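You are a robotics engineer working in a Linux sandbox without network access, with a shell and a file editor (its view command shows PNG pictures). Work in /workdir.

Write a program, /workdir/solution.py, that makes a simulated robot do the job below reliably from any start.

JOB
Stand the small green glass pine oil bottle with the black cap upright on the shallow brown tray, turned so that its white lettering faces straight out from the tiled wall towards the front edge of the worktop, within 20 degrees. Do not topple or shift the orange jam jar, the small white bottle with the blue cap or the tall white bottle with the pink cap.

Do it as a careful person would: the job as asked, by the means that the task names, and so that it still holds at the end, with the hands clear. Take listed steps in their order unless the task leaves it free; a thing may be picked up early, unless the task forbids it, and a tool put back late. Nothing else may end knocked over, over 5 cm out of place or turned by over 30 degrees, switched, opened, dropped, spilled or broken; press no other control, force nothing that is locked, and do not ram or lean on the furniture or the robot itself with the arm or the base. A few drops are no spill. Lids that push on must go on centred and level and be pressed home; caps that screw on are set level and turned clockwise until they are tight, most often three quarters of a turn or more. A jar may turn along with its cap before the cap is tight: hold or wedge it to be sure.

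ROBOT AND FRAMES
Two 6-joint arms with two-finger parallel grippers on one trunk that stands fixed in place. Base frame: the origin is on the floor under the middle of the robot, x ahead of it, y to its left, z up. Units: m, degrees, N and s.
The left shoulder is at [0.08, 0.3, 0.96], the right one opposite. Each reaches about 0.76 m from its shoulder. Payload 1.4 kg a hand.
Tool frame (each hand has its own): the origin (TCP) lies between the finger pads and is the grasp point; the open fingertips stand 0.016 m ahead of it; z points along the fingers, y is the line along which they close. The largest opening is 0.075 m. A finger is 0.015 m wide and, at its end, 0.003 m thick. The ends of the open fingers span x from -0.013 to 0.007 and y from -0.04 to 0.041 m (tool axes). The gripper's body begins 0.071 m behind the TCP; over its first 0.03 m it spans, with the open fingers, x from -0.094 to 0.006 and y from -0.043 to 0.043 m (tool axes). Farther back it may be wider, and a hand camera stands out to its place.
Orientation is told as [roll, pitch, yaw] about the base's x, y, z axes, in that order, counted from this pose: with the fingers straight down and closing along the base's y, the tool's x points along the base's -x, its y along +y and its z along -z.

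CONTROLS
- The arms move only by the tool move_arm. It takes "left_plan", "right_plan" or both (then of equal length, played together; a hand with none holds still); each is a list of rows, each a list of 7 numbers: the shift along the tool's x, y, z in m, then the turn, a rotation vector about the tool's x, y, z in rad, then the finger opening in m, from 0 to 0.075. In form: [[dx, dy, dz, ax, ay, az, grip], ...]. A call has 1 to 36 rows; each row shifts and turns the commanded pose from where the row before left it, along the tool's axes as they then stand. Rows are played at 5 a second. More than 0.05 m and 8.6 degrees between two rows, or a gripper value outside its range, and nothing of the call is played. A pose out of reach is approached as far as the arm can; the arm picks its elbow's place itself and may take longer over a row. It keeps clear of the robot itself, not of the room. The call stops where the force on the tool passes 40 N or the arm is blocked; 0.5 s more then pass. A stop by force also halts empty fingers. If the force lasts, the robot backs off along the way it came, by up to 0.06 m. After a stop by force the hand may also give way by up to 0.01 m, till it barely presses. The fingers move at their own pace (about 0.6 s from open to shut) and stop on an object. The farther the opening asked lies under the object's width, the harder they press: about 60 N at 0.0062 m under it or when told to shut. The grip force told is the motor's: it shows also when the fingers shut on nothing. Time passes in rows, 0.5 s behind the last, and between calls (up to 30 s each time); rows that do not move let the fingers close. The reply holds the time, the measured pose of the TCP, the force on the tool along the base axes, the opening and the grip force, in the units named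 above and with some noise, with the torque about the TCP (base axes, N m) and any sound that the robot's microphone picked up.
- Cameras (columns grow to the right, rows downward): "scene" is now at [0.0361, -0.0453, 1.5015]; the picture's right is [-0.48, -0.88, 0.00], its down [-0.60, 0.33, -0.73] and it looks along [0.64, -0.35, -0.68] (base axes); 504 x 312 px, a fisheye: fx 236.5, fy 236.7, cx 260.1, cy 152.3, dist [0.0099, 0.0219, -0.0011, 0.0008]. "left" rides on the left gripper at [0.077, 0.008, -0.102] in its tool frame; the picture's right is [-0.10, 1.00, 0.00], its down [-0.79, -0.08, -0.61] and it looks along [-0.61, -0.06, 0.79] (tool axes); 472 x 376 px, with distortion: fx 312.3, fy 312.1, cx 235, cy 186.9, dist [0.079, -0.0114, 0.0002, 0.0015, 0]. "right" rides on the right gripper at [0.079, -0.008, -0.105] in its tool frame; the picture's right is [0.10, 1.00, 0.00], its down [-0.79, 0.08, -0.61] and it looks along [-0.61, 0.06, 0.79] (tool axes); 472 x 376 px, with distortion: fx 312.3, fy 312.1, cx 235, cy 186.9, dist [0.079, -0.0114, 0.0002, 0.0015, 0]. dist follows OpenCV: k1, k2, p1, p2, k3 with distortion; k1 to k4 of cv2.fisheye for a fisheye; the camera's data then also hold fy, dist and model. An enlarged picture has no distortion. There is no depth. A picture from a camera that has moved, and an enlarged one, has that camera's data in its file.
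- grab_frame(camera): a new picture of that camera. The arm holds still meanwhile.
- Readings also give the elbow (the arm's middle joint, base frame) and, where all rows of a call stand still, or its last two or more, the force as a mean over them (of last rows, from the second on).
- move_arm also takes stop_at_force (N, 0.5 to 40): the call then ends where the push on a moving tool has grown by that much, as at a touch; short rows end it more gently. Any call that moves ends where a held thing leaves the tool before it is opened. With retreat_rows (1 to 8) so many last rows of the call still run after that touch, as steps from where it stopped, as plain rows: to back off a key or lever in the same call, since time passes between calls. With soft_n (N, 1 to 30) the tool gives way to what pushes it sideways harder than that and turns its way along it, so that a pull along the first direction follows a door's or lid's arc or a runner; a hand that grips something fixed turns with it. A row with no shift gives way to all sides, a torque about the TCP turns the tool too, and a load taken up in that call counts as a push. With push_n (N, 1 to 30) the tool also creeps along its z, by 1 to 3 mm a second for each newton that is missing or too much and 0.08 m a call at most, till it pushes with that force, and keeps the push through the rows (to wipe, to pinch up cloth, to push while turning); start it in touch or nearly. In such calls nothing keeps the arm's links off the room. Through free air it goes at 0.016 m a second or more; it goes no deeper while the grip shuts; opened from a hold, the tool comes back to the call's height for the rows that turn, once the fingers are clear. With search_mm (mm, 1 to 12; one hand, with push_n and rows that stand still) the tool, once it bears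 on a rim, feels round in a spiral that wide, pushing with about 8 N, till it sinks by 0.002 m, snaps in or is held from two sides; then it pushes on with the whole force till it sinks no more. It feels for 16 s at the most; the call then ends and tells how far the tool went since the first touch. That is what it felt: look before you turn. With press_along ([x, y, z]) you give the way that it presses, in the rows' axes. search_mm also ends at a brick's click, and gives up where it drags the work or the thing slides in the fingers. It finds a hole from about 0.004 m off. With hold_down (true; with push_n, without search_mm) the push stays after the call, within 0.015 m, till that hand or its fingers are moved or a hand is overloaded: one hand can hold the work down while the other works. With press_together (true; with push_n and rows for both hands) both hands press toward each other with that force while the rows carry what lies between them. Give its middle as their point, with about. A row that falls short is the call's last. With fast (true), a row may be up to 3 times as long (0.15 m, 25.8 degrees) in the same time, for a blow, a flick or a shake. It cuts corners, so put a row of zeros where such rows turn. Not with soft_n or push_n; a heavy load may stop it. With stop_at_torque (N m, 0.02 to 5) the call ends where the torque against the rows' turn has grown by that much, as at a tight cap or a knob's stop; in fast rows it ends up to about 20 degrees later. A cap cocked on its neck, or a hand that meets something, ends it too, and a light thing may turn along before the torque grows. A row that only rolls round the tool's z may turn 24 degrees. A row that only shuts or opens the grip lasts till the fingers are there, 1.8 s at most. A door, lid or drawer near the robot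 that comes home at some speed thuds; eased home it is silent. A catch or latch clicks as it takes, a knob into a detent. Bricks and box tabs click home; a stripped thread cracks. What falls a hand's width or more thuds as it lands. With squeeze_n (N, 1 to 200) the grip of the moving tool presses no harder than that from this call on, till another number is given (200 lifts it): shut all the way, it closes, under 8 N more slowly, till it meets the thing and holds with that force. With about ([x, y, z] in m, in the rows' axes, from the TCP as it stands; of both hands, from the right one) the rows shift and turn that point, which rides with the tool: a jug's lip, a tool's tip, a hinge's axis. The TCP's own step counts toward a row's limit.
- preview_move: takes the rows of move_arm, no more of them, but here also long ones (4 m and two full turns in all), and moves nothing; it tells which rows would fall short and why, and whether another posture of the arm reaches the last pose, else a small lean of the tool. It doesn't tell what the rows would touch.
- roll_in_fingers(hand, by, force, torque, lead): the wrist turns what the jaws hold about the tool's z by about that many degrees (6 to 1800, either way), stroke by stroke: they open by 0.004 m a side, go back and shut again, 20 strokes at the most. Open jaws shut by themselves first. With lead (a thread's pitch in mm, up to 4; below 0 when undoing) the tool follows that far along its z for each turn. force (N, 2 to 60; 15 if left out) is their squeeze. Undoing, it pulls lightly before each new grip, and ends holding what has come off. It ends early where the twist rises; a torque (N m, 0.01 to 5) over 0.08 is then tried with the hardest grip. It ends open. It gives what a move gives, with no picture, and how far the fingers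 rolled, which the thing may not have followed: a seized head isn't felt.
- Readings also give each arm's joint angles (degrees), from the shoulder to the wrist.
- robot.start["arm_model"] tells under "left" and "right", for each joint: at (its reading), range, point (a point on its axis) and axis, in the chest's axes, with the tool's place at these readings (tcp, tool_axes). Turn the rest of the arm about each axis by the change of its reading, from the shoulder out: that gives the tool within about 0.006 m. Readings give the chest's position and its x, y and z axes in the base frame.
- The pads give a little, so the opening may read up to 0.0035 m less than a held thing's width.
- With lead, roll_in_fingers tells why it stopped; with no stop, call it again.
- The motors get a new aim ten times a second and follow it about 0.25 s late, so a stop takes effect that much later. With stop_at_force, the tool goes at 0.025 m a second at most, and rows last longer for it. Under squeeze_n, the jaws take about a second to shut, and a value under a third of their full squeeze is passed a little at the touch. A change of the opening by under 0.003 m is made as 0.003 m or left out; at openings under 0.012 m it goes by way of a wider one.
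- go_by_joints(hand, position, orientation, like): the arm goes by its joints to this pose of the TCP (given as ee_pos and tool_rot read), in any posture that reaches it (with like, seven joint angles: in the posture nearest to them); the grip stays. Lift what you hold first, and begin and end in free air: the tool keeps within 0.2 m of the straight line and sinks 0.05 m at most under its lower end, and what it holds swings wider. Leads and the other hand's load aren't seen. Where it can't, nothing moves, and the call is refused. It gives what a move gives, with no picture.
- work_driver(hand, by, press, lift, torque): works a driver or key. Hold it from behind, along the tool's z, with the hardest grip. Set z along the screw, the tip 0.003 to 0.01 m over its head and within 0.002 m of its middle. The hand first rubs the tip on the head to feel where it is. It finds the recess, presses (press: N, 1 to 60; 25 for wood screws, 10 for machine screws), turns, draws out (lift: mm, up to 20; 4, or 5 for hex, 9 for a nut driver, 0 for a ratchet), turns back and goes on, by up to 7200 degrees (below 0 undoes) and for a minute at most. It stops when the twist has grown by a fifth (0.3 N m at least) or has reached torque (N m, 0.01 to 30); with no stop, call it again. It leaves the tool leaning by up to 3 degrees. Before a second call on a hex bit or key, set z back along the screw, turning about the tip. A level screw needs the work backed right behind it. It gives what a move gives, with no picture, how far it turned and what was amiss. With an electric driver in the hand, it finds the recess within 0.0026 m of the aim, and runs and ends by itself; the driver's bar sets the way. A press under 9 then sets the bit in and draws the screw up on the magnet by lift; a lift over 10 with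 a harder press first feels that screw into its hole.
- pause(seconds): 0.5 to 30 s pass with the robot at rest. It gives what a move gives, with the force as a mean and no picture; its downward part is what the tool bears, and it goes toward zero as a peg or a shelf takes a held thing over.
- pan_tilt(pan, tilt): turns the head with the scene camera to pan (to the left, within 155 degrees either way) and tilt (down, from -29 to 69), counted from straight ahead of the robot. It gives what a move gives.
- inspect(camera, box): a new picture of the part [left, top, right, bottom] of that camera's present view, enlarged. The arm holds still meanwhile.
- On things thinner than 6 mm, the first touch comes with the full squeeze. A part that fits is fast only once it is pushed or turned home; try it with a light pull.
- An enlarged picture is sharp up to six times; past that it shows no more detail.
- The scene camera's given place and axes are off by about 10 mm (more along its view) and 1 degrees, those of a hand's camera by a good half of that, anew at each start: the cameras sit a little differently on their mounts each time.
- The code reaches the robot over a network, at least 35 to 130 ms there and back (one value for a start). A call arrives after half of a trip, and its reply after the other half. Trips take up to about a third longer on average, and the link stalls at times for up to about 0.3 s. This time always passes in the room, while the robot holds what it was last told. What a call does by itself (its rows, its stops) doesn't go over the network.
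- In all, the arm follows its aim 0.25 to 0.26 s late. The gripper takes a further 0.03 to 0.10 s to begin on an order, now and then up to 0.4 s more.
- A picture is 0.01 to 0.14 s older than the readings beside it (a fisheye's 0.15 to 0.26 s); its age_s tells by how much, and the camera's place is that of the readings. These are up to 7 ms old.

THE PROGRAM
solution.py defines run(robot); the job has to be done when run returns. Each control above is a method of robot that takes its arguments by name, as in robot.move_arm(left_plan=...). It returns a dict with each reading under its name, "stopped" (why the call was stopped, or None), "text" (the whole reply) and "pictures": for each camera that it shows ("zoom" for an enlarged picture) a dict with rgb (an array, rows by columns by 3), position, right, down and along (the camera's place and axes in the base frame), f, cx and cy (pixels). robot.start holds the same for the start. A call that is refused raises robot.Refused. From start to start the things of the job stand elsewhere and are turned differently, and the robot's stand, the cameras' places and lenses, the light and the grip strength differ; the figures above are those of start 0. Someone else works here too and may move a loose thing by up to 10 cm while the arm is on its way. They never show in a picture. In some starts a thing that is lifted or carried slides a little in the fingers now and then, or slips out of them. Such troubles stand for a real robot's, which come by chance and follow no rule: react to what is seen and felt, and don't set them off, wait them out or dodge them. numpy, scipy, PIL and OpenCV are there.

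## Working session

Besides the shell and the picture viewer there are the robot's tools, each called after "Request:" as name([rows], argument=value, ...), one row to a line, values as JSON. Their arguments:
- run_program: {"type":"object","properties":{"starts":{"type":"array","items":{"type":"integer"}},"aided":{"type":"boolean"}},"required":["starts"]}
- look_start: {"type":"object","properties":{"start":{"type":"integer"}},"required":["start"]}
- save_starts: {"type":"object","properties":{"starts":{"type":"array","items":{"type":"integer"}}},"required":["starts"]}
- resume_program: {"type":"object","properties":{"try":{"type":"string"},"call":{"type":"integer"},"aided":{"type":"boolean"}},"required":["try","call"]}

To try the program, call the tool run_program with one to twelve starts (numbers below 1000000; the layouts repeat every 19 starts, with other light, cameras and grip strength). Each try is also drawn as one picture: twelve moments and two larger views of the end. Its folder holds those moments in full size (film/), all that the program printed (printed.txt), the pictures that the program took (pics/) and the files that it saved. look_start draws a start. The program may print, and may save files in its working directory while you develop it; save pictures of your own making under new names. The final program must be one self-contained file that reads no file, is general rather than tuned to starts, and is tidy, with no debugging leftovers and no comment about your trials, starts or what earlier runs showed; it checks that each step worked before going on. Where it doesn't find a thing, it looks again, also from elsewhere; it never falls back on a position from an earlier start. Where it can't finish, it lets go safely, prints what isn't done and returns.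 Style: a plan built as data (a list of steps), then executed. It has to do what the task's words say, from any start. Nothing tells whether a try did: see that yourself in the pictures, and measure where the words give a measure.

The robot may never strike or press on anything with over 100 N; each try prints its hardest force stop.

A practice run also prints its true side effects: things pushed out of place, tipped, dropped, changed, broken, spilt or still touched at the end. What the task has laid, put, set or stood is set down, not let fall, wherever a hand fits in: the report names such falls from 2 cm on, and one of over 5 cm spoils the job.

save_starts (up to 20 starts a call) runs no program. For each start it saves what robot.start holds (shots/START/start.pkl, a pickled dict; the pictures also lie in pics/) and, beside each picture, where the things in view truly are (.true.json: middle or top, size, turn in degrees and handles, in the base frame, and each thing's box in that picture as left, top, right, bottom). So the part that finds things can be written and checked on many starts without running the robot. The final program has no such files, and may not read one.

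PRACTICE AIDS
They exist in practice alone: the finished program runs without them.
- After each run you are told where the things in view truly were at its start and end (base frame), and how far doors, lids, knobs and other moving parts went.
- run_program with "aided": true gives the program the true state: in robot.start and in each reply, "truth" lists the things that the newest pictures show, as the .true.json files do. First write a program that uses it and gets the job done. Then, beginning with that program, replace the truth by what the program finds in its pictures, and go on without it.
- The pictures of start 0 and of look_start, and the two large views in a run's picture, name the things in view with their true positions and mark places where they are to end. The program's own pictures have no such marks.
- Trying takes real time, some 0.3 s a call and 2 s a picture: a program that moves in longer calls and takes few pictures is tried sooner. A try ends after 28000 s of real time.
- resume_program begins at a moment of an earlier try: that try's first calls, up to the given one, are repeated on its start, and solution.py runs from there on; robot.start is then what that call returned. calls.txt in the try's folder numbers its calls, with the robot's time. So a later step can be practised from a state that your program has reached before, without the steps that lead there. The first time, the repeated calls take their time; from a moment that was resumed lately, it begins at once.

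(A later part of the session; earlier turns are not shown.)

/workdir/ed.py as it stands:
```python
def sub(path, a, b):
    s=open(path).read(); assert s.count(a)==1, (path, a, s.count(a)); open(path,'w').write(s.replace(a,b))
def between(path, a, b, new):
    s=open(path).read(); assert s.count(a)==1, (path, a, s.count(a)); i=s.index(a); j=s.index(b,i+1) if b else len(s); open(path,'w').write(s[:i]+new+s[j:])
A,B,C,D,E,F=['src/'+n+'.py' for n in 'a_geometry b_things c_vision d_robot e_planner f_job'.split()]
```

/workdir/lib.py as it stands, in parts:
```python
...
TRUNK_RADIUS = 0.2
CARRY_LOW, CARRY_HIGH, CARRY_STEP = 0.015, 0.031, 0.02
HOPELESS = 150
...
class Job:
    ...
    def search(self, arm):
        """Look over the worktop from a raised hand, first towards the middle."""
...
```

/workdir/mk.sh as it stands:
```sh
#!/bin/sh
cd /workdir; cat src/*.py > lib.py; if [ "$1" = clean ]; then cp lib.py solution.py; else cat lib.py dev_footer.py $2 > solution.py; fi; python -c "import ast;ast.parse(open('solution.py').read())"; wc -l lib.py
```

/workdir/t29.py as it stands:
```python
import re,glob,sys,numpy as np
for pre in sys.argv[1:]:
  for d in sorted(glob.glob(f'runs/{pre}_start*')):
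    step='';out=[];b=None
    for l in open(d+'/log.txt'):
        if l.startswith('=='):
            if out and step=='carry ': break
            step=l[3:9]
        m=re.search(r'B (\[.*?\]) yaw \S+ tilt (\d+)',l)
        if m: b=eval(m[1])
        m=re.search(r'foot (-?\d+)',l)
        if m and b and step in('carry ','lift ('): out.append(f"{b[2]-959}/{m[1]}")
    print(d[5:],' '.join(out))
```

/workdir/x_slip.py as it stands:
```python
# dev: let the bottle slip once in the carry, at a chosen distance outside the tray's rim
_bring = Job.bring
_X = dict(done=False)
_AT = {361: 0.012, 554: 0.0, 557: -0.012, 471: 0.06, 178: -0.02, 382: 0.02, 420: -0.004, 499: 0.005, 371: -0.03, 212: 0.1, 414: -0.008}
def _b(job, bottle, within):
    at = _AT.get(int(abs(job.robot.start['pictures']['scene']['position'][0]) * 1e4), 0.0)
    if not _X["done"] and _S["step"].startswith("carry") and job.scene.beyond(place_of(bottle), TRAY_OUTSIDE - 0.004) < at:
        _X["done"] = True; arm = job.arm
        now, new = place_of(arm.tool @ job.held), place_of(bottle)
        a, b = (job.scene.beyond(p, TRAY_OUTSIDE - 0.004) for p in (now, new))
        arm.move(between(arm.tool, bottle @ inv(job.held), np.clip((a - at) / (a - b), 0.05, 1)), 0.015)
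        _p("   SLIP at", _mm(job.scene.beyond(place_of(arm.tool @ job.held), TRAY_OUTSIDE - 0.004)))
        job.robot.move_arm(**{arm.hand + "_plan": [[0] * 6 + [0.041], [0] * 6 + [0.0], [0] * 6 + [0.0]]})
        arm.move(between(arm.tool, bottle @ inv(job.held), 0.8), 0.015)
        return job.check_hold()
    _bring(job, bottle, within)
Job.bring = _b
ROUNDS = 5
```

Request:
run_program(starts=[3,4,12,15,16,106,120,1], aided=true)

```text
start 3: the program ran to its end; ended at 127 s after 77 calls; force stops 0; side effects: none; picture: runs/036_start3/film.png
truly, at the start (base frame, m): pine oil bottle middle [0.68, 0.15, 0.959], turned -40.0 degrees; finds tray middle [0.52, -0.04, 0.921], turned -90.0 degrees; ink remover bottle middle [0.54, -0.1, 0.968], turned -90.0 degrees; preserve jar middle [0.682, -0.048, 0.966], turned 117.0 degrees; silk wash bottle middle [0.571, -0.24, 1.005], turned 38.0 degrees; scouring sponge middle [0.628, 0.249, 0.987]; sponge middle [0.625, 0.24, 0.928]; dish cloth middle [0.641, 0.249, 0.953], its own corners [[0.64, 0.297, 0.946], [0.634, 0.291, 0.947], [0.569, 0.276, 0.941], [0.585, 0.281, 0.95]], 38% lying open; room light switch middle [0.245, -0.79, 1.174], turned to 10.0 degrees (shut -10.0, open 10.0); lid middle [0.68, 0.15, 0.997], turned -40.0 degrees; second filling valve middle [0.408, -0.672, 1.368], turned to -0.0 degrees (shut 0.0, open 90.0)
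truly, at the end (base frame, m): pine oil bottle middle [0.524, -0.02, 0.963], turned -95.0 degrees; finds tray middle [0.52, -0.04, 0.921], turned -90.0 degrees; ink remover bottle middle [0.54, -0.1, 0.968], turned -90.0 degrees; preserve jar middle [0.682, -0.048, 0.966], turned 117.0 degrees; silk wash bottle middle [0.571, -0.24, 1.005], turned 38.0 degrees; scouring sponge middle [0.628, 0.249, 0.987]; sponge middle [0.625, 0.24, 0.928]; dish cloth middle [0.641, 0.249, 0.953], its own corners [[0.64, 0.297, 0.946], [0.634, 0.291, 0.947], [0.569, 0.276, 0.941], [0.585, 0.281, 0.95]], 38% lying open; lid middle [0.524, -0.02, 1.001], turned -95.0 degrees; second filling valve middle [0.408, -0.672, 1.368], turned to -0.0 degrees (shut 0.0, open 90.0)
truly, parts that move: room light switch turns from -10 (shut) to 10 (open) degrees: 10 at the start, 10 to 10 on the way, 10 at the end; second filling valve turns from 0 (shut) to 90 (open) degrees: -0 at the start, -0 to -0 on the way, -0 at the end; tap spout turns from -37 (shut) to 20 (open) degrees: -37 at the start, -37 to -37 on the way, -37 at the end; cold tap turns from 0 (shut) to 90 (open) degrees: 0 at the start, 0 to 0 on the way, 0 at the end; hot tap turns from 0 (shut) to 90 (open) degrees: -0 at the start, -0 to -0 on the way, -0 at the end
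Done: the bottle stands on the tray with its lettering facing out from the wall.

start 4: the program ran to its end; ended at 132 s after 78 calls; force stops 0; side effects: none; picture: runs/036_start4/film.png
truly, at the start (base frame, m): pine oil bottle middle [0.68, 0.15, 0.959], turned -40.0 degrees; finds tray middle [0.52, -0.04, 0.921], turned -90.0 degrees; ink remover bottle middle [0.54, -0.1, 0.968], turned -90.0 degrees; preserve jar middle [0.636, -0.069, 0.966], turned 139.0 degrees; silk wash bottle middle [0.561, -0.288, 1.005], turned 146.0 degrees; scouring sponge middle [0.628, 0.249, 0.987]; sponge middle [0.625, 0.24, 0.928]; dish cloth middle [0.641, 0.249, 0.953], its own corners [[0.64, 0.297, 0.946], [0.634, 0.291, 0.947], [0.569, 0.276, 0.941], [0.585, 0.281, 0.95]], 38% lying open; room light switch middle [0.245, -0.79, 1.174], turned to 10.0 degrees (shut -10.0, open 10.0); lid middle [0.68, 0.15, 0.997], turned -40.0 degrees; second filling valve middle [0.408, -0.672, 1.368], turned to -0.0 degrees (shut 0.0, open 90.0)
truly, at the end (base frame, m): pine oil bottle middle [0.523, -0.019, 0.963], turned -90.0 degrees; finds tray middle [0.52, -0.04, 0.921], turned -90.0 degrees; ink remover bottle middle [0.54, -0.1, 0.968], turned -90.0 degrees; preserve jar middle [0.636, -0.069, 0.966], turned 139.0 degrees; silk wash bottle middle [0.561, -0.288, 1.005], turned 146.0 degrees; scouring sponge middle [0.628, 0.249, 0.987]; sponge middle [0.625, 0.24, 0.928]; dish cloth middle [0.641, 0.249, 0.953], its own corners [[0.64, 0.297, 0.946], [0.634, 0.291, 0.947], [0.569, 0.276, 0.941], [0.585, 0.281, 0.95]], 38% lying open; room light switch middle [0.245, -0.79, 1.174], turned to 10.0 degrees (shut -10.0, open 10.0); lid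 middle [0.523, -0.019, 1.001], turned -90.0 degrees; second filling valve middle [0.408, -0.672, 1.368], turned to -0.0 degrees (shut 0.0, open 90.0)
truly, parts that move: room light switch turns from -10 (shut) to 10 (open) degrees: 10 at the start, 10 to 10 on the way, 10 at the end; second filling valve turns from 0 (shut) to 90 (open) degrees: -0 at the start, -0 to -0 on the way, -0 at the end; tap spout turns from -37 (shut) to 20 (open) degrees: -37 at the start, -37 to -37 on the way, -37 at the end; cold tap turns from 0 (shut) to 90 (open) degrees: 0 at the start, 0 to 0 on the way, 0 at the end; hot tap turns from 0 (shut) to 90 (open) degrees: -0 at the start, -0 to -0 on the way, -0 at the end
Done: the bottle stands on the tray with its lettering facing out from the wall.

start 12: the program ran to its end; ended at 127 s after 76 calls; force stops 0; side effects: none; picture: runs/036_start12/film.png
truly, at the start (base frame, m): pine oil bottle middle [0.68, 0.15, 0.959], turned -40.0 degrees; finds tray middle [0.52, -0.04, 0.921], turned -90.0 degrees; ink remover bottle middle [0.54, -0.1, 0.968], turned -90.0 degrees; preserve jar middle [0.689, 0.027, 0.966], turned 3.0 degrees; silk wash bottle middle [0.587, -0.263, 1.005], turned -121.0 degrees; scouring sponge middle [0.628, 0.249, 0.987]; sponge middle [0.625, 0.24, 0.928]; dish cloth middle [0.641, 0.249, 0.953], its own corners [[0.64, 0.297, 0.946], [0.634, 0.291, 0.947], [0.569, 0.276, 0.941], [0.585, 0.281, 0.95]], 38% lying open; room light switch middle [0.245, -0.79, 1.174], turned to 10.0 degrees (shut -10.0, open 10.0); lid middle [0.68, 0.15, 0.997], turned -40.0 degrees; second filling valve middle [0.408, -0.672, 1.368], turned to -0.0 degrees (shut 0.0, open 90.0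)
truly, at the end (base frame, m): pine oil bottle middle [0.523, -0.021, 0.963], turned -91.0 degrees; finds tray middle [0.52, -0.04, 0.921], turned -90.0 degrees; ink remover bottle middle [0.54, -0.1, 0.968], turned -90.0 degrees; preserve jar middle [0.689, 0.027, 0.966], turned 3.0 degrees; silk wash bottle middle [0.587, -0.263, 1.005], turned -121.0 degrees; scouring sponge middle [0.628, 0.249, 0.987]; sponge middle [0.625, 0.24, 0.928]; dish cloth middle [0.641, 0.249, 0.953], its own corners [[0.64, 0.297, 0.946], [0.634, 0.291, 0.947], [0.569, 0.276, 0.941], [0.585, 0.281, 0.95]], 38% lying open; room light switch middle [0.245, -0.79, 1.174], turned to 10.0 degrees (shut -10.0, open 10.0); lid middle [0.523, -0.021, 1.001], turned -91.0 degrees; second filling valve middle [0.408, -0.672, 1.368], turned to -0.0 degrees (shut 0.0, open 90.0)
truly, parts that move: room light switch turns from -10 (shut) to 10 (open) degrees: 10 at the start, 10 to 10 on the way, 10 at the end; second filling valve turns from 0 (shut) to 90 (open) degrees: -0 at the start, -0 to -0 on the way, -0 at the end; tap spout turns from -37 (shut) to 20 (open) degrees: -37 at the start, -37 to -37 on the way, -37 at the end; cold tap turns from 0 (shut) to 90 (open) degrees: 0 at the start, 0 to 0 on the way, 0 at the end; hot tap turns from 0 (shut) to 90 (open) degrees: -0 at the start, -0 to -0 on the way, -0 at the end
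Done: the bottle stands on the tray with its lettering facing out from the wall.

start 15: the program ran to its end; ended at 133 s after 77 calls; force stops 0; side effects: none; picture: runs/036_start15/film.png
truly, at the start (base frame, m): pine oil bottle middle [0.68, 0.15, 0.959], turned -40.0 degrees; finds tray middle [0.52, -0.04, 0.921], turned -90.0 degrees; ink remover bottle middle [0.54, -0.1, 0.968], turned -90.0 degrees; preserve jar middle [0.631, -0.056, 0.966], turned 110.0 degrees; silk wash bottle middle [0.584, -0.243, 1.005], turned -151.0 degrees; scouring sponge middle [0.628, 0.249, 0.987]; sponge middle [0.625, 0.24, 0.928]; dish cloth middle [0.641, 0.249, 0.953], its own corners [[0.64, 0.297, 0.946], [0.634, 0.291, 0.947], [0.569, 0.276, 0.941], [0.585, 0.281, 0.95]], 38% lying open; room light switch middle [0.245, -0.79, 1.174], turned to 10.0 degrees (shut -10.0, open 10.0); lid middle [0.68, 0.15, 0.997], turned -40.0 degrees; second filling valve middle [0.408, -0.672, 1.368], turned to -0.0 degrees (shut 0.0, open 90.0)
truly, at the end (base frame, m): pine oil bottle middle [0.53, -0.022, 0.963], turned -89.0 degrees; finds tray middle [0.52, -0.04, 0.921], turned -90.0 degrees; ink remover bottle middle [0.54, -0.1, 0.968], turned -90.0 degrees; preserve jar middle [0.631, -0.056, 0.966], turned 110.0 degrees; silk wash bottle middle [0.584, -0.243, 1.005], turned -151.0 degrees; scouring sponge middle [0.628, 0.249, 0.987]; sponge middle [0.625, 0.24, 0.928]; dish cloth middle [0.641, 0.249, 0.953], its own corners [[0.64, 0.297, 0.946], [0.634, 0.291, 0.947], [0.569, 0.276, 0.941], [0.585, 0.281, 0.95]], 38% lying open; lid middle [0.53, -0.022, 1.001], turned -89.0 degrees; second filling valve middle [0.408, -0.672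, 1.368], turned to -0.0 degrees (shut 0.0, open 90.0)
truly, parts that move: room light switch turns from -10 (shut) to 10 (open) degrees: 10 at the start, 10 to 10 on the way, 10 at the end; second filling valve turns from 0 (shut) to 90 (open) degrees: -0 at the start, -0 to -0 on the way, -0 at the end; tap spout turns from -37 (shut) to 20 (open) degrees: -37 at the start, -37 to -37 on the way, -37 at the end; cold tap turns from 0 (shut) to 90 (open) degrees: 0 at the start, 0 to 0 on the way, 0 at the end; hot tap turns from 0 (shut) to 90 (open) degrees: -0 at the start, -0 to -0 on the way, -0 at the end
Done: the bottle stands on the tray with its lettering facing out from the wall.

start 16: the program ran to its end; ended at 133 s after 77 calls; force stops 0; side effects: none; picture: runs/036_start16/film.png
truly, at the start (base frame, m): pine oil bottle middle [0.68, 0.15, 0.959], turned -40.0 degrees; finds tray middle [0.52, -0.04, 0.921], turned -90.0 degrees; ink remover bottle middle [0.54, -0.1, 0.968], turned -90.0 degrees; preserve jar middle [0.694, -0.058, 0.966], turned -81.0 degrees; silk wash bottle middle [0.58, -0.246, 1.005], turned 111.0 degrees; room light switch middle [0.245, -0.79, 1.174], turned to 10.0 degrees (shut -10.0, open 10.0); second filling valve middle [0.408, -0.672, 1.368], turned to -0.0 degrees (shut 0.0, open 90.0); scouring sponge middle [0.628, 0.249, 0.987]
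truly, at the end (base frame, m): pine oil bottle middle [0.526, -0.023, 0.963], turned -92.0 degrees; finds tray middle [0.52, -0.04, 0.921], turned -90.0 degrees; ink remover bottle middle [0.54, -0.1, 0.968], turned -90.0 degrees; preserve jar middle [0.694, -0.058, 0.966], turned -81.0 degrees; silk wash bottle middle [0.58, -0.246, 1.005], turned 111.0 degrees; room light switch middle [0.245, -0.79, 1.174], turned to 10.0 degrees (shut -10.0, open 10.0); second filling valve middle [0.408, -0.672, 1.368], turned to -0.0 degrees (shut 0.0, open 90.0); scouring sponge middle [0.628, 0.249, 0.987]; sponge middle [0.625, 0.24, 0.928]
truly, parts that move: room light switch turns from -10 (shut) to 10 (open) degrees: 10 at the start, 10 to 10 on the way, 10 at the end; second filling valve turns from 0 (shut) to 90 (open) degrees: -0 at the start, -0 to -0 on the way, -0 at the end; tap spout turns from -37 (shut) to 20 (open) degrees: -37 at the start, -37 to -37 on the way, -37 at the end; cold tap turns from 0 (shut) to 90 (open) degrees: 0 at the start, 0 to 0 on the way, 0 at the end; hot tap turns from 0 (shut) to 90 (open) degrees: -0 at the start, -0 to -0 on the way, -0 at the end
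Done: the bottle stands on the tray with its lettering facing out from the wall.

start 106: the program ran to its end; ended at 130 s after 78 calls; force stops 0; side effects: none; picture: runs/036_start106/film.png
truly, at the start (base frame, m): pine oil bottle middle [0.68, 0.15, 0.959], turned -40.0 degrees; finds tray middle [0.52, -0.04, 0.921], turned -90.0 degrees; ink remover bottle middle [0.54, -0.1, 0.968], turned -90.0 degrees; preserve jar middle [0.701, -0.093, 0.966], turned -60.0 degrees; silk wash bottle middle [0.584, -0.261, 1.005], turned 165.0 degrees; scouring sponge middle [0.628, 0.249, 0.987]; sponge middle [0.625, 0.24, 0.928]; dish cloth middle [0.641, 0.249, 0.953], its own corners [[0.64, 0.297, 0.946], [0.634, 0.291, 0.947], [0.569, 0.276, 0.941], [0.585, 0.281, 0.95]], 38% lying open; lid middle [0.68, 0.15, 0.997], turned -40.0 degrees
truly, at the end (base frame, m): pine oil bottle middle [0.511, -0.014, 0.963], turned -95.0 degrees; finds tray middle [0.52, -0.04, 0.921], turned -90.0 degrees; ink remover bottle middle [0.54, -0.1, 0.968], turned -90.0 degrees; preserve jar middle [0.701, -0.093, 0.966], turned -60.0 degrees; silk wash bottle middle [0.584, -0.261, 1.005], turned 165.0 degrees; scouring sponge middle [0.628, 0.249, 0.987]; sponge middle [0.625, 0.24, 0.928]; dish cloth middle [0.641, 0.249, 0.953], its own corners [[0.64, 0.297, 0.946], [0.634, 0.291, 0.947], [0.569, 0.276, 0.941], [0.585, 0.281, 0.95]], 38% lying open; lid middle [0.511, -0.014, 1.001], turned -95.0 degrees; second filling valve middle [0.408, -0.672, 1.368], turned to -0.0 degrees (shut 0.0, open 90.0)
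truly, parts that move: tap spout turns from -37 (shut) to 20 (open) degrees: -37 at the start, -37 to -37 on the way, -37 at the end; cold tap turns from 0 (shut) to 90 (open) degrees: 0 at the start, 0 to 0 on the way, 0 at the end; hot tap turns from 0 (shut) to 90 (open) degrees: -0 at the start, -0 to -0 on the way, -0 at the end; second filling valve turns from 0 (shut) to 90 (open) degrees: -0 at the start, -0 to -0 on the way, -0 at the end
Done: the bottle stands on the tray with its lettering facing out from the wall.

start 120: the program ran to its end; ended at 134 s after 78 calls; force stops 0; side effects: none; picture: runs/036_start120/film.png
truly, at the start (base frame, m): pine oil bottle middle [0.68, 0.15, 0.959], turned -40.0 degrees; finds tray middle [0.52, -0.04, 0.921], turned -90.0 degrees; ink remover bottle middle [0.54, -0.1, 0.968], turned -90.0 degrees; preserve jar middle [0.708, -0.127, 0.966], turned -159.0 degrees; silk wash bottle middle [0.581, -0.239, 1.005], turned 126.0 degrees; scouring sponge middle [0.628, 0.249, 0.987]; sponge middle [0.625, 0.24, 0.928]; room light switch middle [0.245, -0.79, 1.174], turned to 10.0 degrees (shut -10.0, open 10.0); dish cloth middle [0.641, 0.249, 0.953], its own corners [[0.64, 0.297, 0.946], [0.634, 0.291, 0.947], [0.569, 0.276, 0.941], [0.585, 0.281, 0.95]], 38% lying open; lid middle [0.68, 0.15, 0.997], turned -40.0 degrees; second filling valve middle [0.408, -0.672, 1.368], turned to -0.0 degrees (shut 0.0, open 90.0)
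truly, at the end (base frame, m): pine oil bottle middle [0.527, -0.021, 0.963], turned -91.0 degrees; finds tray middle [0.52, -0.04, 0.921], turned -90.0 degrees; ink remover bottle middle [0.54, -0.1, 0.968], turned -90.0 degrees; preserve jar middle [0.708, -0.127, 0.966], turned -159.0 degrees; silk wash bottle middle [0.581, -0.239, 1.005], turned 126.0 degrees; scouring sponge middle [0.628, 0.249, 0.987]; sponge middle [0.625, 0.24, 0.928]; dish cloth middle [0.641, 0.249, 0.953], its own corners [[0.64, 0.297, 0.946], [0.634, 0.291, 0.947], [0.569, 0.276, 0.941], [0.585, 0.281, 0.95]], 38% lying open; lid middle [0.528, -0.021, 1.001], turned -91.0 degrees; second filling valve middle [0.408, -0.672, 1.368], turned to -0.0 degrees (shut 0.0, open 90.0)
truly, parts that move: room light switch turns from -10 (shut) to 10 (open) degrees: 10 at the start, 10 to 10 on the way, 10 at the end; second filling valve turns from 0 (shut) to 90 (open) degrees: -0 at the start, -0 to -0 on the way, -0 at the end; tap spout turns from -37 (shut) to 20 (open) degrees: -37 at the start, -37 to -37 on the way, -37 at the end; cold tap turns from 0 (shut) to 90 (open) degrees: 0 at the start, 0 to 0 on the way, 0 at the end; hot tap turns from 0 (shut) to 90 (open) degrees: -0 at the start, -0 to -0 on the way, -0 at the end
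Done: the bottle stands on the tray with its lettering facing out from the wall.

start 1: the program ran to its end; ended at 126 s after 76 calls; force stops 0; side effects: none; picture: runs/036_start1/film.png
truly, at the start (base frame, m): pine oil bottle middle [0.68, 0.15, 0.959], turned -40.0 degrees; finds tray middle [0.52, -0.04, 0.921], turned -90.0 degrees; ink remover bottle middle [0.54, -0.1, 0.968], turned -90.0 degrees; preserve jar middle [0.672, -0.003, 0.966], turned -45.0 degrees; silk wash bottle middle [0.577, -0.256, 1.005], turned 31.0 degrees; scouring sponge middle [0.628, 0.249, 0.987]; sponge middle [0.625, 0.24, 0.928]; dish cloth middle [0.641, 0.249, 0.953], its own corners [[0.64, 0.297, 0.946], [0.634, 0.291, 0.947], [0.569, 0.276, 0.941], [0.585, 0.281, 0.95]], 38% lying open; lid middle [0.68, 0.15, 0.997], turned -40.0 degrees
truly, at the end (base frame, m): pine oil bottle middle [0.524, -0.019, 0.963], turned -88.0 degrees; finds tray middle [0.52, -0.04, 0.921], turned -90.0 degrees; ink remover bottle middle [0.54, -0.1, 0.968], turned -90.0 degrees; preserve jar middle [0.672, -0.003, 0.966], turned -45.0 degrees; silk wash bottle middle [0.577, -0.256, 1.005], turned 31.0 degrees; scouring sponge middle [0.628, 0.249, 0.987]; sponge middle [0.625, 0.24, 0.928]; dish cloth middle [0.641, 0.249, 0.953], its own corners [[0.64, 0.297, 0.946], [0.634, 0.291, 0.947], [0.569, 0.276, 0.941], [0.585, 0.281, 0.95]], 38% lying open; room light switch middle [0.245, -0.79, 1.174], turned to 10.0 degrees (shut -10.0, open 10.0); lid middle [0.524, -0.019, 1.001], turned -88.0 degrees; second filling valve middle [0.408, -0.672, 1.368], turned to -0.0 degrees (shut 0.0, open 90.0)
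truly, parts that move: tap spout turns from -37 (shut) to 20 (open) degrees: -37 at the start, -37 to -37 on the way, -37 at the end; cold tap turns from 0 (shut) to 90 (open) degrees: 0 at the start, 0 to 0 on the way, 0 at the end; hot tap turns from 0 (shut) to 90 (open) degrees: -0 at the start, -0 to -0 on the way, -0 at the end; room light switch turns from -10 (shut) to 10 (open) degrees: 10 at the start, 10 to 10 on the way, 10 at the end; second filling valve turns from 0 (shut) to 90 (open) degrees: -0 at the start, -0 to -0 on the way, -0 at the end
Done: the bottle stands on the tray with its lettering facing out from the wall.
```

```bash
cd /workdir && python t29.py 036; python - <<'E'
import re,glob
# least true height of the foot above the rim's top while the foot overlaps the rim
for d in sorted(glob.glob('runs/03[26]_start*')):
    step='';m_=99;low=99
    for l in open(d+'/log.txt'):
        if l.startswith('=='): step=l[3:8]
        m=re.search(r' mv .*B (\[.*?\])',l)
        if m and step=='carry':
            x,y,z=eval(m[1]); e=max(abs(x-520)-53,abs(y+40)-88)
            if -9-18.5<e<18.5: m_=min(m_,z-959-14)
            low=min(low,z-959)
    print(d[5:],m_,low,end=' | ')
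E
```

```text
036_start1 13/13 10/12 18/20 12/14 18/22 23/26 30/33 28/31 24/23 26/26 30/30 21/21 18/18 22/21
036_start106 8/11 16/17 15/17 13/13 19/21 25/27 30/32 28/31 28/28 27/27 27/27 24/24 18/19 18/19
036_start12 7/10 13/16 8/11 12/15 15/18 24/27 28/31 27/32 27/32 26/26 26/28 28/28 19/20 14/15
036_start120 14/14 10/10 14/16 11/13 21/23 30/32 29/31 29/32 27/24 30/27 26/23 27/24 20/17 21/18
036_start15 17/18 1/2 15/17 13/15 18/20 25/28 31/34 30/32 29/28 28/26 28/27 24/23 19/17 24/22
036_start16 14/14 10/11 16/17 15/16 19/20 28/29 30/31 30/32 31/29 29/26 31/28 27/24 23/19 23/18
036_start3 16/18 9/11 15/16 13/14 19/20 29/31 28/30 30/32 29/27 29/27 30/28 24/22 20/16 22/18
036_start4 17/18 14/15 12/13 14/16 19/21 28/30 30/32 28/31 29/27 28/28 26/26 23/24 19/18 17/16
032_start103 15 1 | 032_start107 10 12 | 032_start120 14 3 | 032_start13 14 3 | 032_start23 14 9 | 032_start3 14 0 | 036_start1 10 6 | 036_start106 14 13 | 036_start12 12 8 | 036_start120 13 10 | 036_start15 14 0 | 036_start16 15 5 | 036_start3 14 1 | 036_start4 14 0 | 
```

View /workdir/runs/036_start106/film.png

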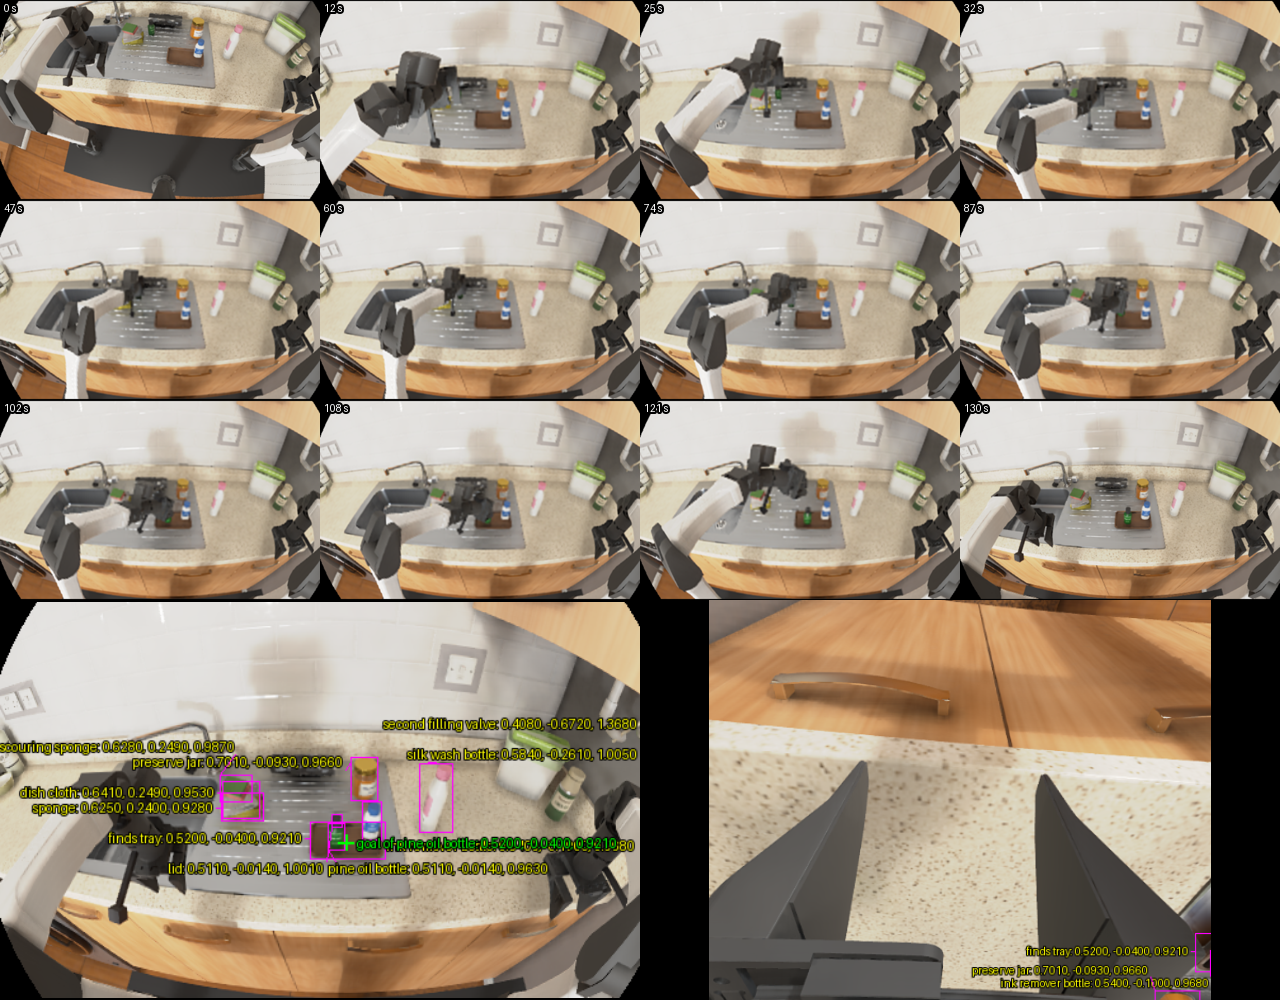

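```bash
cd /workdir && python - <<'E'
from ed import *
sub(E,"CARRY_LOW, CARRY_HIGH, CARRY_STEP = 0.015, 0.031, 0.02","CARRY_LOW, CARRY_HIGH, CARRY_STEP = 0.019, 0.031, 0.02")
E
./mk.sh dev x_slip.py
```

```text
1227 lib.py
```

Request:
run_program(starts=[0,2,4,5,6,8], aided=true)

```text
start 0: the program ran to its end; ended at 220 s after 128 calls; force stops 0; side effects: none; picture: runs/037_start0/film.png
truly, at the start (base frame, m): pine oil bottle middle [0.68, 0.15, 0.959], turned -40.0 degrees; finds tray middle [0.52, -0.04, 0.921], turned -90.0 degrees; ink remover bottle middle [0.54, -0.1, 0.968], turned -90.0 degrees; preserve jar middle [0.69, -0.08, 0.966], turned 12.0 degrees; silk wash bottle middle [0.551, -0.32, 1.005], turned 79.0 degrees; scouring sponge middle [0.628, 0.249, 0.987]; sponge middle [0.625, 0.24, 0.928]; dish cloth middle [0.641, 0.249, 0.953], its own corners [[0.64, 0.297, 0.946], [0.634, 0.291, 0.947], [0.569, 0.276, 0.941], [0.585, 0.281, 0.95]], 38% lying open; room light switch middle [0.245, -0.79, 1.174], turned to 10.0 degrees (shut -10.0, open 10.0); lid middle [0.68, 0.15, 0.997], turned -40.0 degrees; second filling valve middle [0.408, -0.672, 1.368], turned to -0.0 degrees (shut 0.0, open 90.0)
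truly, at the end (base frame, m): pine oil bottle middle [0.522, -0.035, 0.963], turned -89.0 degrees; finds tray middle [0.516, -0.042, 0.921], turned -88.0 degrees; ink remover bottle middle [0.539, -0.101, 0.968], turned -88.0 degrees; preserve jar middle [0.69, -0.08, 0.966], turned 12.0 degrees; silk wash bottle middle [0.551, -0.32, 1.005], turned 79.0 degrees; scouring sponge middle [0.628, 0.249, 0.987]; sponge middle [0.625, 0.24, 0.928]; dish cloth middle [0.641, 0.249, 0.953], its own corners [[0.64, 0.297, 0.946], [0.634, 0.291, 0.947], [0.569, 0.276, 0.941], [0.585, 0.281, 0.95]], 38% lying open; lid middle [0.522, -0.035, 1.001], turned -89.0 degrees; second filling valve middle [0.408, -0.672, 1.368], turned to -0.0 degrees (shut 0.0, open 90.0)
truly, parts that move: room light switch turns from -10 (shut) to 10 (open) degrees: 10 at the start, 10 to 10 on the way, 10 at the end; second filling valve turns from 0 (shut) to 90 (open) degrees: -0 at the start, -0 to -0 on the way, -0 at the end; tap spout turns from -37 (shut) to 20 (open) degrees: -37 at the start, -37 to -37 on the way, -37 at the end; cold tap turns from 0 (shut) to 90 (open) degrees: 0 at the start, 0 to 0 on the way, 0 at the end; hot tap turns from 0 (shut) to 90 (open) degrees: -0 at the start, -0 to -0 on the way, -0 at the end
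Could not carry the bottle over the tray and turn it: the fingers stand at 0.021 m, not on the bottle's body.
Done: the bottle stands on the tray with its lettering facing out from the wall.

start 2: the program ran to its end; ended at 200 s after 118 calls; force stops 0; side effects: none; picture: runs/037_start2/film.png
truly, at the start (base frame, m): pine oil bottle middle [0.68, 0.15, 0.959], turned -40.0 degrees; finds tray middle [0.52, -0.04, 0.921], turned -90.0 degrees; ink remover bottle middle [0.54, -0.1, 0.968], turned -90.0 degrees; preserve jar middle [0.684, -0.023, 0.966], turned -1.0 degrees; silk wash bottle middle [0.583, -0.219, 1.005], turned -102.0 degrees; scouring sponge middle [0.628, 0.249, 0.987]; sponge middle [0.625, 0.24, 0.928]; dish cloth middle [0.641, 0.249, 0.953], its own corners [[0.64, 0.297, 0.946], [0.634, 0.291, 0.947], [0.569, 0.276, 0.941], [0.585, 0.281, 0.95]], 38% lying open; room light switch middle [0.245, -0.79, 1.174], turned to 10.0 degrees (shut -10.0, open 10.0); lid middle [0.68, 0.15, 0.997], turned -40.0 degrees; second filling valve middle [0.408, -0.672, 1.368], turned to -0.0 degrees (shut 0.0, open 90.0)
truly, at the end (base frame, m): pine oil bottle middle [0.527, -0.034, 0.963], turned -91.0 degrees; finds tray middle [0.521, -0.039, 0.921], turned -90.0 degrees; ink remover bottle middle [0.541, -0.099, 0.968], turned -91.0 degrees; preserve jar middle [0.684, -0.023, 0.966], turned -1.0 degrees; silk wash bottle middle [0.583, -0.219, 1.005], turned -102.0 degrees; scouring sponge middle [0.628, 0.249, 0.987]; sponge middle [0.625, 0.24, 0.928]; dish cloth middle [0.641, 0.249, 0.953], its own corners [[0.64, 0.297, 0.946], [0.634, 0.291, 0.947], [0.569, 0.276, 0.941], [0.585, 0.281, 0.95]],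 38% lying open; room light switch middle [0.245, -0.79, 1.174], turned to 10.0 degrees (shut -10.0, open 10.0); lid middle [0.527, -0.034, 1.001], turned -91.0 degrees; second filling valve middle [0.408, -0.672, 1.368], turned to -0.0 degrees (shut 0.0, open 90.0)
truly, parts that move: room light switch turns from -10 (shut) to 10 (open) degrees: 10 at the start, 10 to 10 on the way, 10 at the end; second filling valve turns from 0 (shut) to 90 (open) degrees: -0 at the start, -0 to -0 on the way, -0 at the end; tap spout turns from -37 (shut) to 20 (open) degrees: -37 at the start, -37 to -37 on the way, -37 at the end; cold tap turns from 0 (shut) to 90 (open) degrees: 0 at the start, 0 to 0 on the way, 0 at the end; hot tap turns from 0 (shut) to 90 (open) degrees: -0 at the start, -0 to -0 on the way, -0 at the end
Could not carry the bottle over the tray and turn it: the fingers stand at 0.020 m, not on the bottle's body.
While getting clear: the left hand stays 0.014 m from where it is sent.
While getting clear: the left arm was stopped: out of reach.
Done: the bottle stands on the tray with its lettering facing out from the wall.

start 4: the program ran to its end; ended at 204 s after 115 calls; force stops 0; side effects: none; picture: runs/037_start4/film.png
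truly, at the start (base frame, m): pine oil bottle middle [0.68, 0.15, 0.959], turned -40.0 degrees; finds tray middle [0.52, -0.04, 0.921], turned -90.0 degrees; ink remover bottle middle [0.54, -0.1, 0.968], turned -90.0 degrees; preserve jar middle [0.636, -0.069, 0.966], turned 139.0 degrees; silk wash bottle middle [0.561, -0.288, 1.005], turned 146.0 degrees; scouring sponge middle [0.628, 0.249, 0.987]; sponge middle [0.625, 0.24, 0.928]; dish cloth middle [0.641, 0.249, 0.953], its own corners [[0.64, 0.297, 0.946], [0.634, 0.291, 0.947], [0.569, 0.276, 0.941], [0.585, 0.281, 0.95]], 38% lying open; room light switch middle [0.245, -0.79, 1.174], turned to 10.0 degrees (shut -10.0, open 10.0); lid middle [0.68, 0.15, 0.997], turned -40.0 degrees; second filling valve middle [0.408, -0.672, 1.368], turned to -0.0 degrees (shut 0.0, open 90.0)
truly, at the end (base frame, m): pine oil bottle middle [0.528, -0.029, 0.963], turned -89.0 degrees; finds tray middle [0.52, -0.04, 0.921], turned -90.0 degrees; ink remover bottle middle [0.54, -0.1, 0.968], turned -90.0 degrees; preserve jar middle [0.636, -0.069, 0.966], turned 139.0 degrees; silk wash bottle middle [0.561, -0.288, 1.005], turned 146.0 degrees; scouring sponge middle [0.628, 0.249, 0.987]; sponge middle [0.625, 0.24, 0.928]; dish cloth middle [0.641, 0.249, 0.953], its own corners [[0.64, 0.297, 0.946], [0.634, 0.291, 0.947], [0.569, 0.276, 0.941], [0.585, 0.281, 0.95]], 38% lying open; room light switch middle [0.245, -0.79, 1.174], turned to 10.0 degrees (shut -10.0, open 10.0); lid middle [0.528, -0.029, 1.001], turned -89.0 degrees; second filling valve middle [0.408, -0.672, 1.368], turned to -0.0 degrees (shut 0.0, open 90.0)
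truly, parts that move: room light switch turns from -10 (shut) to 10 (open) degrees: 10 at the start, 10 to 10 on the way, 10 at the end; second filling valve turns from 0 (shut) to 90 (open) degrees: -0 at the start, -0 to -0 on the way, -0 at the end; tap spout turns from -37 (shut) to 20 (open) degrees: -37 at the start, -37 to -37 on the way, -37 at the end; cold tap turns from 0 (shut) to 90 (open) degrees: 0 at the start, 0 to 0 on the way, 0 at the end; hot tap turns from 0 (shut) to 90 (open) degrees: -0 at the start, -0 to -0 on the way, -0 at the end
Could not carry the bottle over the tray and turn it: the left arm was stopped: stopped in row 9 (left hand): the held thing left the tool; the commanded pose is now the measured one.
Done: the bottle stands on the tray with its lettering facing out from the wall.

start 5: the program ran to its end; ended at 197 s after 115 calls; force stops 0; side effects: none; picture: runs/037_start5/film.png
truly, at the start (base frame, m): pine oil bottle middle [0.68, 0.15, 0.959], turned -40.0 degrees; finds tray middle [0.52, -0.04, 0.921], turned -90.0 degrees; ink remover bottle middle [0.54, -0.1, 0.968], turned -90.0 degrees; preserve jar middle [0.683, -0.144, 0.966], turned 75.0 degrees; silk wash bottle middle [0.566, -0.321, 1.005], turned -158.0 degrees; scouring sponge middle [0.628, 0.249, 0.987]; sponge middle [0.625, 0.24, 0.928]; dish cloth middle [0.641, 0.249, 0.953], its own corners [[0.64, 0.297, 0.946], [0.634, 0.291, 0.947], [0.569, 0.276, 0.941], [0.585, 0.281, 0.95]], 38% lying open
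truly, at the end (base frame, m): pine oil bottle middle [0.527, -0.035, 0.963], turned -89.0 degrees; finds tray middle [0.52, -0.04, 0.921], turned -90.0 degrees; ink remover bottle middle [0.54, -0.1, 0.968], turned -90.0 degrees; preserve jar middle [0.683, -0.144, 0.966], turned 75.0 degrees; silk wash bottle middle [0.566, -0.321, 1.005], turned -158.0 degrees; scouring sponge middle [0.628, 0.249, 0.987]; sponge middle [0.625, 0.24, 0.928]; dish cloth middle [0.641, 0.249, 0.953], its own corners [[0.64, 0.297, 0.946], [0.634, 0.291, 0.947], [0.569, 0.276, 0.941], [0.585, 0.281, 0.95]], 38% lying open; room light switch middle [0.245, -0.79, 1.174], turned to 10.0 degrees (shut -10.0, open 10.0); lid middle [0.527, -0.035, 1.001], turned -89.0 degrees; second filling valve middle [0.408, -0.672, 1.368], turned to -0.0 degrees (shut 0.0, open 90.0)
truly, parts that move: tap spout turns from -37 (shut) to 20 (open) degrees: -37 at the start, -37 to -37 on the way, -37 at the end; cold tap turns from 0 (shut) to 90 (open) degrees: 0 at the start, 0 to 0 on the way, 0 at the end; hot tap turns from 0 (shut) to 90 (open) degrees: -0 at the start, -0 to -0 on the way, -0 at the end; second filling valve turns from 0 (shut) to 90 (open) degrees: -0 at the start, -0 to -0 on the way, -0 at the end; room light switch turns from -10 (shut) to 10 (open) degrees: 10 at the start, 10 to 10 on the way, 10 at the end
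Could not carry the bottle over the tray and turn it: the fingers stand at 0.019 m, not on the bottle's body.
Done: the bottle stands on the tray with its lettering facing out from the wall.

start 6: the program ran to its end; ended at 214 s after 123 calls; force stops 0; side effects: none; picture: runs/037_start6/film.png
truly, at the start (base frame, m): pine oil bottle middle [0.68, 0.15, 0.959], turned -40.0 degrees; finds tray middle [0.52, -0.04, 0.921], turned -90.0 degrees; ink remover bottle middle [0.54, -0.1, 0.968], turned -90.0 degrees; preserve jar middle [0.708, -0.127, 0.966], turned -159.0 degrees; silk wash bottle middle [0.581, -0.239, 1.005], turned 126.0 degrees; scouring sponge middle [0.628, 0.249, 0.987]; sponge middle [0.625, 0.24, 0.928]; dish cloth middle [0.641, 0.249, 0.953], its own corners [[0.64, 0.297, 0.946], [0.634, 0.291, 0.947], [0.569, 0.276, 0.941], [0.585, 0.281, 0.95]], 38% lying open; lid middle [0.68, 0.15, 0.997], turned -40.0 degrees
truly, at the end (base frame, m): pine oil bottle middle [0.526, -0.033, 0.963], turned -89.0 degrees; finds tray middle [0.52, -0.04, 0.921], turned -90.0 degrees; ink remover bottle middle [0.54, -0.1, 0.968], turned -90.0 degrees; preserve jar middle [0.708, -0.127, 0.966], turned -159.0 degrees; silk wash bottle middle [0.581, -0.239, 1.005], turned 126.0 degrees; scouring sponge middle [0.628, 0.249, 0.988]; sponge middle [0.625, 0.24, 0.928]; dish cloth middle [0.641, 0.249, 0.953], its own corners [[0.64, 0.297, 0.946], [0.634, 0.291, 0.947], [0.569, 0.276, 0.941], [0.585, 0.281, 0.95]], 38% lying open; room light switch middle [0.245, -0.79, 1.174], turned to 10.0 degrees (shut -10.0, open 10.0); lid middle [0.526, -0.033, 1.001], turned -89.0 degrees; second filling valve middle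 [0.408, -0.672, 1.368], turned to -0.0 degrees (shut 0.0, open 90.0)
truly, parts that move: tap spout turns from -37 (shut) to 20 (open) degrees: -37 at the start, -37 to -37 on the way, -37 at the end; cold tap turns from 0 (shut) to 90 (open) degrees: 0 at the start, 0 to 0 on the way, 0 at the end; hot tap turns from 0 (shut) to 90 (open) degrees: -0 at the start, -0 to -0 on the way, -0 at the end; room light switch turns from -10 (shut) to 10 (open) degrees: 10 at the start, 10 to 10 on the way, 10 at the end; second filling valve turns from 0 (shut) to 90 (open) degrees: -0 at the start, -0 to -0 on the way, -0 at the end
Could not carry the bottle over the tray and turn it: the fingers stand at 0.020 m, not on the bottle's body.
Done: the bottle stands on the tray with its lettering facing out from the wall.

start 8: the program ran to its end; ended at 224 s after 127 calls; force stops 0; side effects: none; picture: runs/037_start8/film.png
truly, at the start (base frame, m): pine oil bottle middle [0.68, 0.15, 0.959], turned -40.0 degrees; finds tray middle [0.52, -0.04, 0.921], turned -90.0 degrees; ink remover bottle middle [0.54, -0.1, 0.968], turned -90.0 degrees; preserve jar middle [0.669, 0.041, 0.966], turned -1.0 degrees; silk wash bottle middle [0.558, -0.221, 1.005], turned 172.0 degrees; scouring sponge middle [0.628, 0.249, 0.987]; sponge middle [0.625, 0.24, 0.928]; dish cloth middle [0.641, 0.249, 0.953], its own corners [[0.64, 0.297, 0.946], [0.634, 0.291, 0.947], [0.569, 0.276, 0.941], [0.585, 0.281, 0.95]], 38% lying open; lid middle [0.68, 0.15, 0.997], turned -40.0 degrees
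truly, at the end (base frame, m): pine oil bottle middle [0.523, -0.03, 0.963], turned -88.0 degrees; finds tray middle [0.52, -0.04, 0.921], turned -90.0 degrees; ink remover bottle middle [0.54, -0.1, 0.968], turned -90.0 degrees; preserve jar middle [0.669, 0.041, 0.966], turned -1.0 degrees; silk wash bottle middle [0.558, -0.221, 1.005], turned 172.0 degrees; scouring sponge middle [0.628, 0.249, 0.988]; sponge middle [0.625, 0.24, 0.928]; dish cloth middle [0.641, 0.249, 0.953], its own corners [[0.64, 0.297, 0.946], [0.634, 0.291, 0.947], [0.569, 0.276, 0.941], [0.585, 0.281, 0.95]], 38% lying open; lid middle [0.523, -0.03, 1.001], turned -88.0 degrees; second filling valve middle [0.408, -0.672, 1.368], turned to -0.0 degrees (shut 0.0, open 90.0)
truly, parts that move: tap spout turns from -37 (shut) to 20 (open) degrees: -37 at the start, -37 to -37 on the way, -37 at the end; cold tap turns from 0 (shut) to 90 (open) degrees: 0 at the start, 0 to 0 on the way, 0 at the end; hot tap turns from 0 (shut) to 90 (open) degrees: -0 at the start, -0 to -0 on the way, -0 at the end; second filling valve turns from 0 (shut) to 90 (open) degrees: -0 at the start, -0 to -0 on the way, -0 at the end; room light switch turns from -10 (shut) to 10 (open) degrees: 10 at the start, 10 to 10 on the way, 10 at the end
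Could not carry the bottle over the tray and turn it: the fingers stand at 0.020 m, not on the bottle's body.
Done: the bottle stands on the tray with its lettering facing out from the wall.
```

```bash
cd /workdir && sed -n '/SLIP at/,/== survey/p' runs/037_start2/log.txt | cut -c1-260 | sed 's/aim \[[^]]*\] read \[[^]]*\]//' | head -24; echo; sed -n '/SLIP at/,/== survey/p' runs/037_start0/log.txt | cut -c1-260 | sed 's/aim \[[^]]*\] read \[[^]]*\]//; s/sag \[[^]]*\]//' | head -12
```

```text
   SLIP at -13
   !! None ["left hand out of reach, approached as far as the arm can: row 1 (row 1: the arm can't take that pose from this posture; short by 0.0 m and 3.0 degrees)"]
   #50 t85.4 mv [555, 19, 1011] err [4, -2, 13] [0.3, 0.3, 0.6] sag [-0.0, -0.7, 2.0, -2.5, -0.1, -0.1] w 0.0198 B [548, 17, 963] yaw -60.0 tilt 0 T [521, -40] q [29, 30, 80, 15, 88, 2]  F [-0.5, 1.2, 0.5]
   held tcp [0, 0, 42] turn [0.0, -0.1, -0.1] foot 40 w 0.0198
   TROUBLE the fingers stand at 0.020 m, not on the bottle's body
== recover () #50
   #51 t87.0 mv [552, 21, 1031] err [-2, 2, -2] [1.2, 2.2, 0.1] sag [-0.0, -0.7, 1.8, -2.5, -0.1, -0.0] w 0.0198 B [544, 19, 983] yaw -60.0 tilt 2 T [521, -40] q [29, 30, 72, 24, 89, 2]  F [-6.0, 3.7, -2.8]
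   #52 t88.6 mv [553, 21, 1028] err [-2, 1, -5] [1.4, 2.6, 0.1] sag [-0.0, -0.8, 1.8, -2.5, -0.1, -0.0] w 0.0198 B [545, 19, 980] yaw -60.0 tilt 3 T [521, -40] q [29, 31, 72, 25, 89, 2]  F [2.3, -1.4, 0.4]
   #53 t90.2 mv [553, 20, 1026] err [-2, 1, -6] [1.5, 2.7, 0.2] sag [-0.0, -0.9, 1.8, -2.5, -0.1, -0.1] w 0.0198 B [545, 19, 978] yaw -60.0 tilt 3 T [521, -40] q [29, 31, 72, 25, 89, 2]  F [3.3, -1.0, 0.0]
   #54 t91.8 mv [554, 21, 1025] err [-1, 2, -7] [1.7, 2.9, 0.1] sag [0.0, -1.0, 1.9, -2.5, -0.1, -0.0] w 0.0198 B [545, 19, 977] yaw -60.0 tilt 3 T [521, -40] q [29, 32, 71, 25, 88, 2]  F [3.7, -2.9, 0.6]
   #56 t95.8 mv [506, 48, 1066] err [4, -1, 4] [0.6, 1.1, 0.3] sag [0.0, -1.2, 2.5, -2.4, -0.1, -0.1] w 0.0578 B [542, 20, 963] yaw -60.0 tilt 0 T [521, -40] q [29, 19, 79, 31, 89, 3]  F [4.7, -1.5, 1.9]
   #57 t97.8 mv [514, 45, 1160] err [8, -3, 5] [0.9, 1.6, -0.1] sag [0.0, -1.3, 2.5, -1.6, 0.0, 0.0] w 0.0578 B [542, 20, 963] yaw -60.0 tilt 0 T [521, -40] q [29, 39, 24, 68, 89, 2]  F [-2.1, 2.4, -0.3]
   !! None ["left hand out of reach, approached as far as the arm can: row 1 (row 1: the arm can't take that pose from this posture; short by 0.007 m and 1.0 degrees)"]
   #58 t98.6 mv [513, 46, 1163] err [212, -262, 8] [-15.3, -47.2, -25.0] sag [0.0, 0.0, 0.0, 0.0, 0.0, 0.0] w 0.0578 B [542, 20, 963] yaw -60.0 tilt 0 T [521, -40] q [29, 41, 19, 71, 89, 3]  F [-2.6, 1.0, -0.8]
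== survey () #58

   SLIP at 12
   #47 t81.6 mv [589, 28, 1020] err [4, -1, 9] [-1.1, -1.7, -0.0]  w 0.0207 B [586, 43, 959] yaw -62.0 tilt 1 T [517, -42] q [29, 28, 84, 5, 102, 8]  F [5.3, -2.3, -0.7]
   held tcp [-4, 3, 49] turn [-0.2, -0.2, -0.3] foot 40 w 0.0207
   TROUBLE the fingers stand at 0.021 m, not on the bottle's body
== recover () #47
   #48 t83.2 mv [587, 30, 1029] err [-3, 2, -7] [0.8, 1.4, 0.1]  w 0.0207 B [582, 45, 968] yaw -62.0 tilt 2 T [516, -42] q [29, 28, 81, 10, 102, 8]  F [0.0, 1.0, -4.4]
   #49 t84.6 mv [590, 27, 1037] err [1, -1, 1] [-0.2, -0.1, -0.3]  w 0.0207 B [587, 41, 975] yaw -62.0 tilt 1 T [516, -42] q [29, 28, 80, 8, 102, 8]  F [3.8, -1.9, -1.1]
   #50 t86.6 mv [609, 28, 1039] err [-1, 2, 2] [0.0, -0.1, 0.4]  w 0.0207 B [604, 40, 978] yaw -62.0 tilt 1 T [516, -42] q [28, 31, 74, 10, 101, 8]  F [-5.6, 3.2, -3.1]
   #51 t88.2 mv [608, 28, 1035] err [-1, 0, 0] [0.0, 0.1, 0.0]  w 0.0207 B [603, 41, 974] yaw -62.0 tilt 1 T [516, -42] q [28, 31, 75, 10, 101, 8]  F [2.5, -1.7, 1.0]
   #52 t89.8 mv [608, 28, 1033] err [0, 0, 2] [-0.1, -0.2, -0.1]  w 0.0207 B [604, 40, 973] yaw -62.0 tilt 1 T [516, -42] q [28, 31, 76, 9, 101, 8]  F [1.2, -0.2, 1.0]
   #53 t91.3 mv [608, 27, 1032] err [0, -1, 2] [-0.0, -0.1, -0.0]  w 0.0207 B [605, 40, 971] yaw -62.0 tilt 1 T [516, -42] q [28, 31, 76, 8, 101, 8]  F [1.8, -0.5, 0.8]
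   #54 t92.9 mv [607, 28, 1025] err [-1, 1, -2] [0.1, 0.2, -0.0]  w 0.0207 B [604, 41, 965] yaw -62.0 tilt 1 T [516, -42] q [28, 31, 78, 7, 101, 8]  F [0.9, -0.4, 0.2]
```

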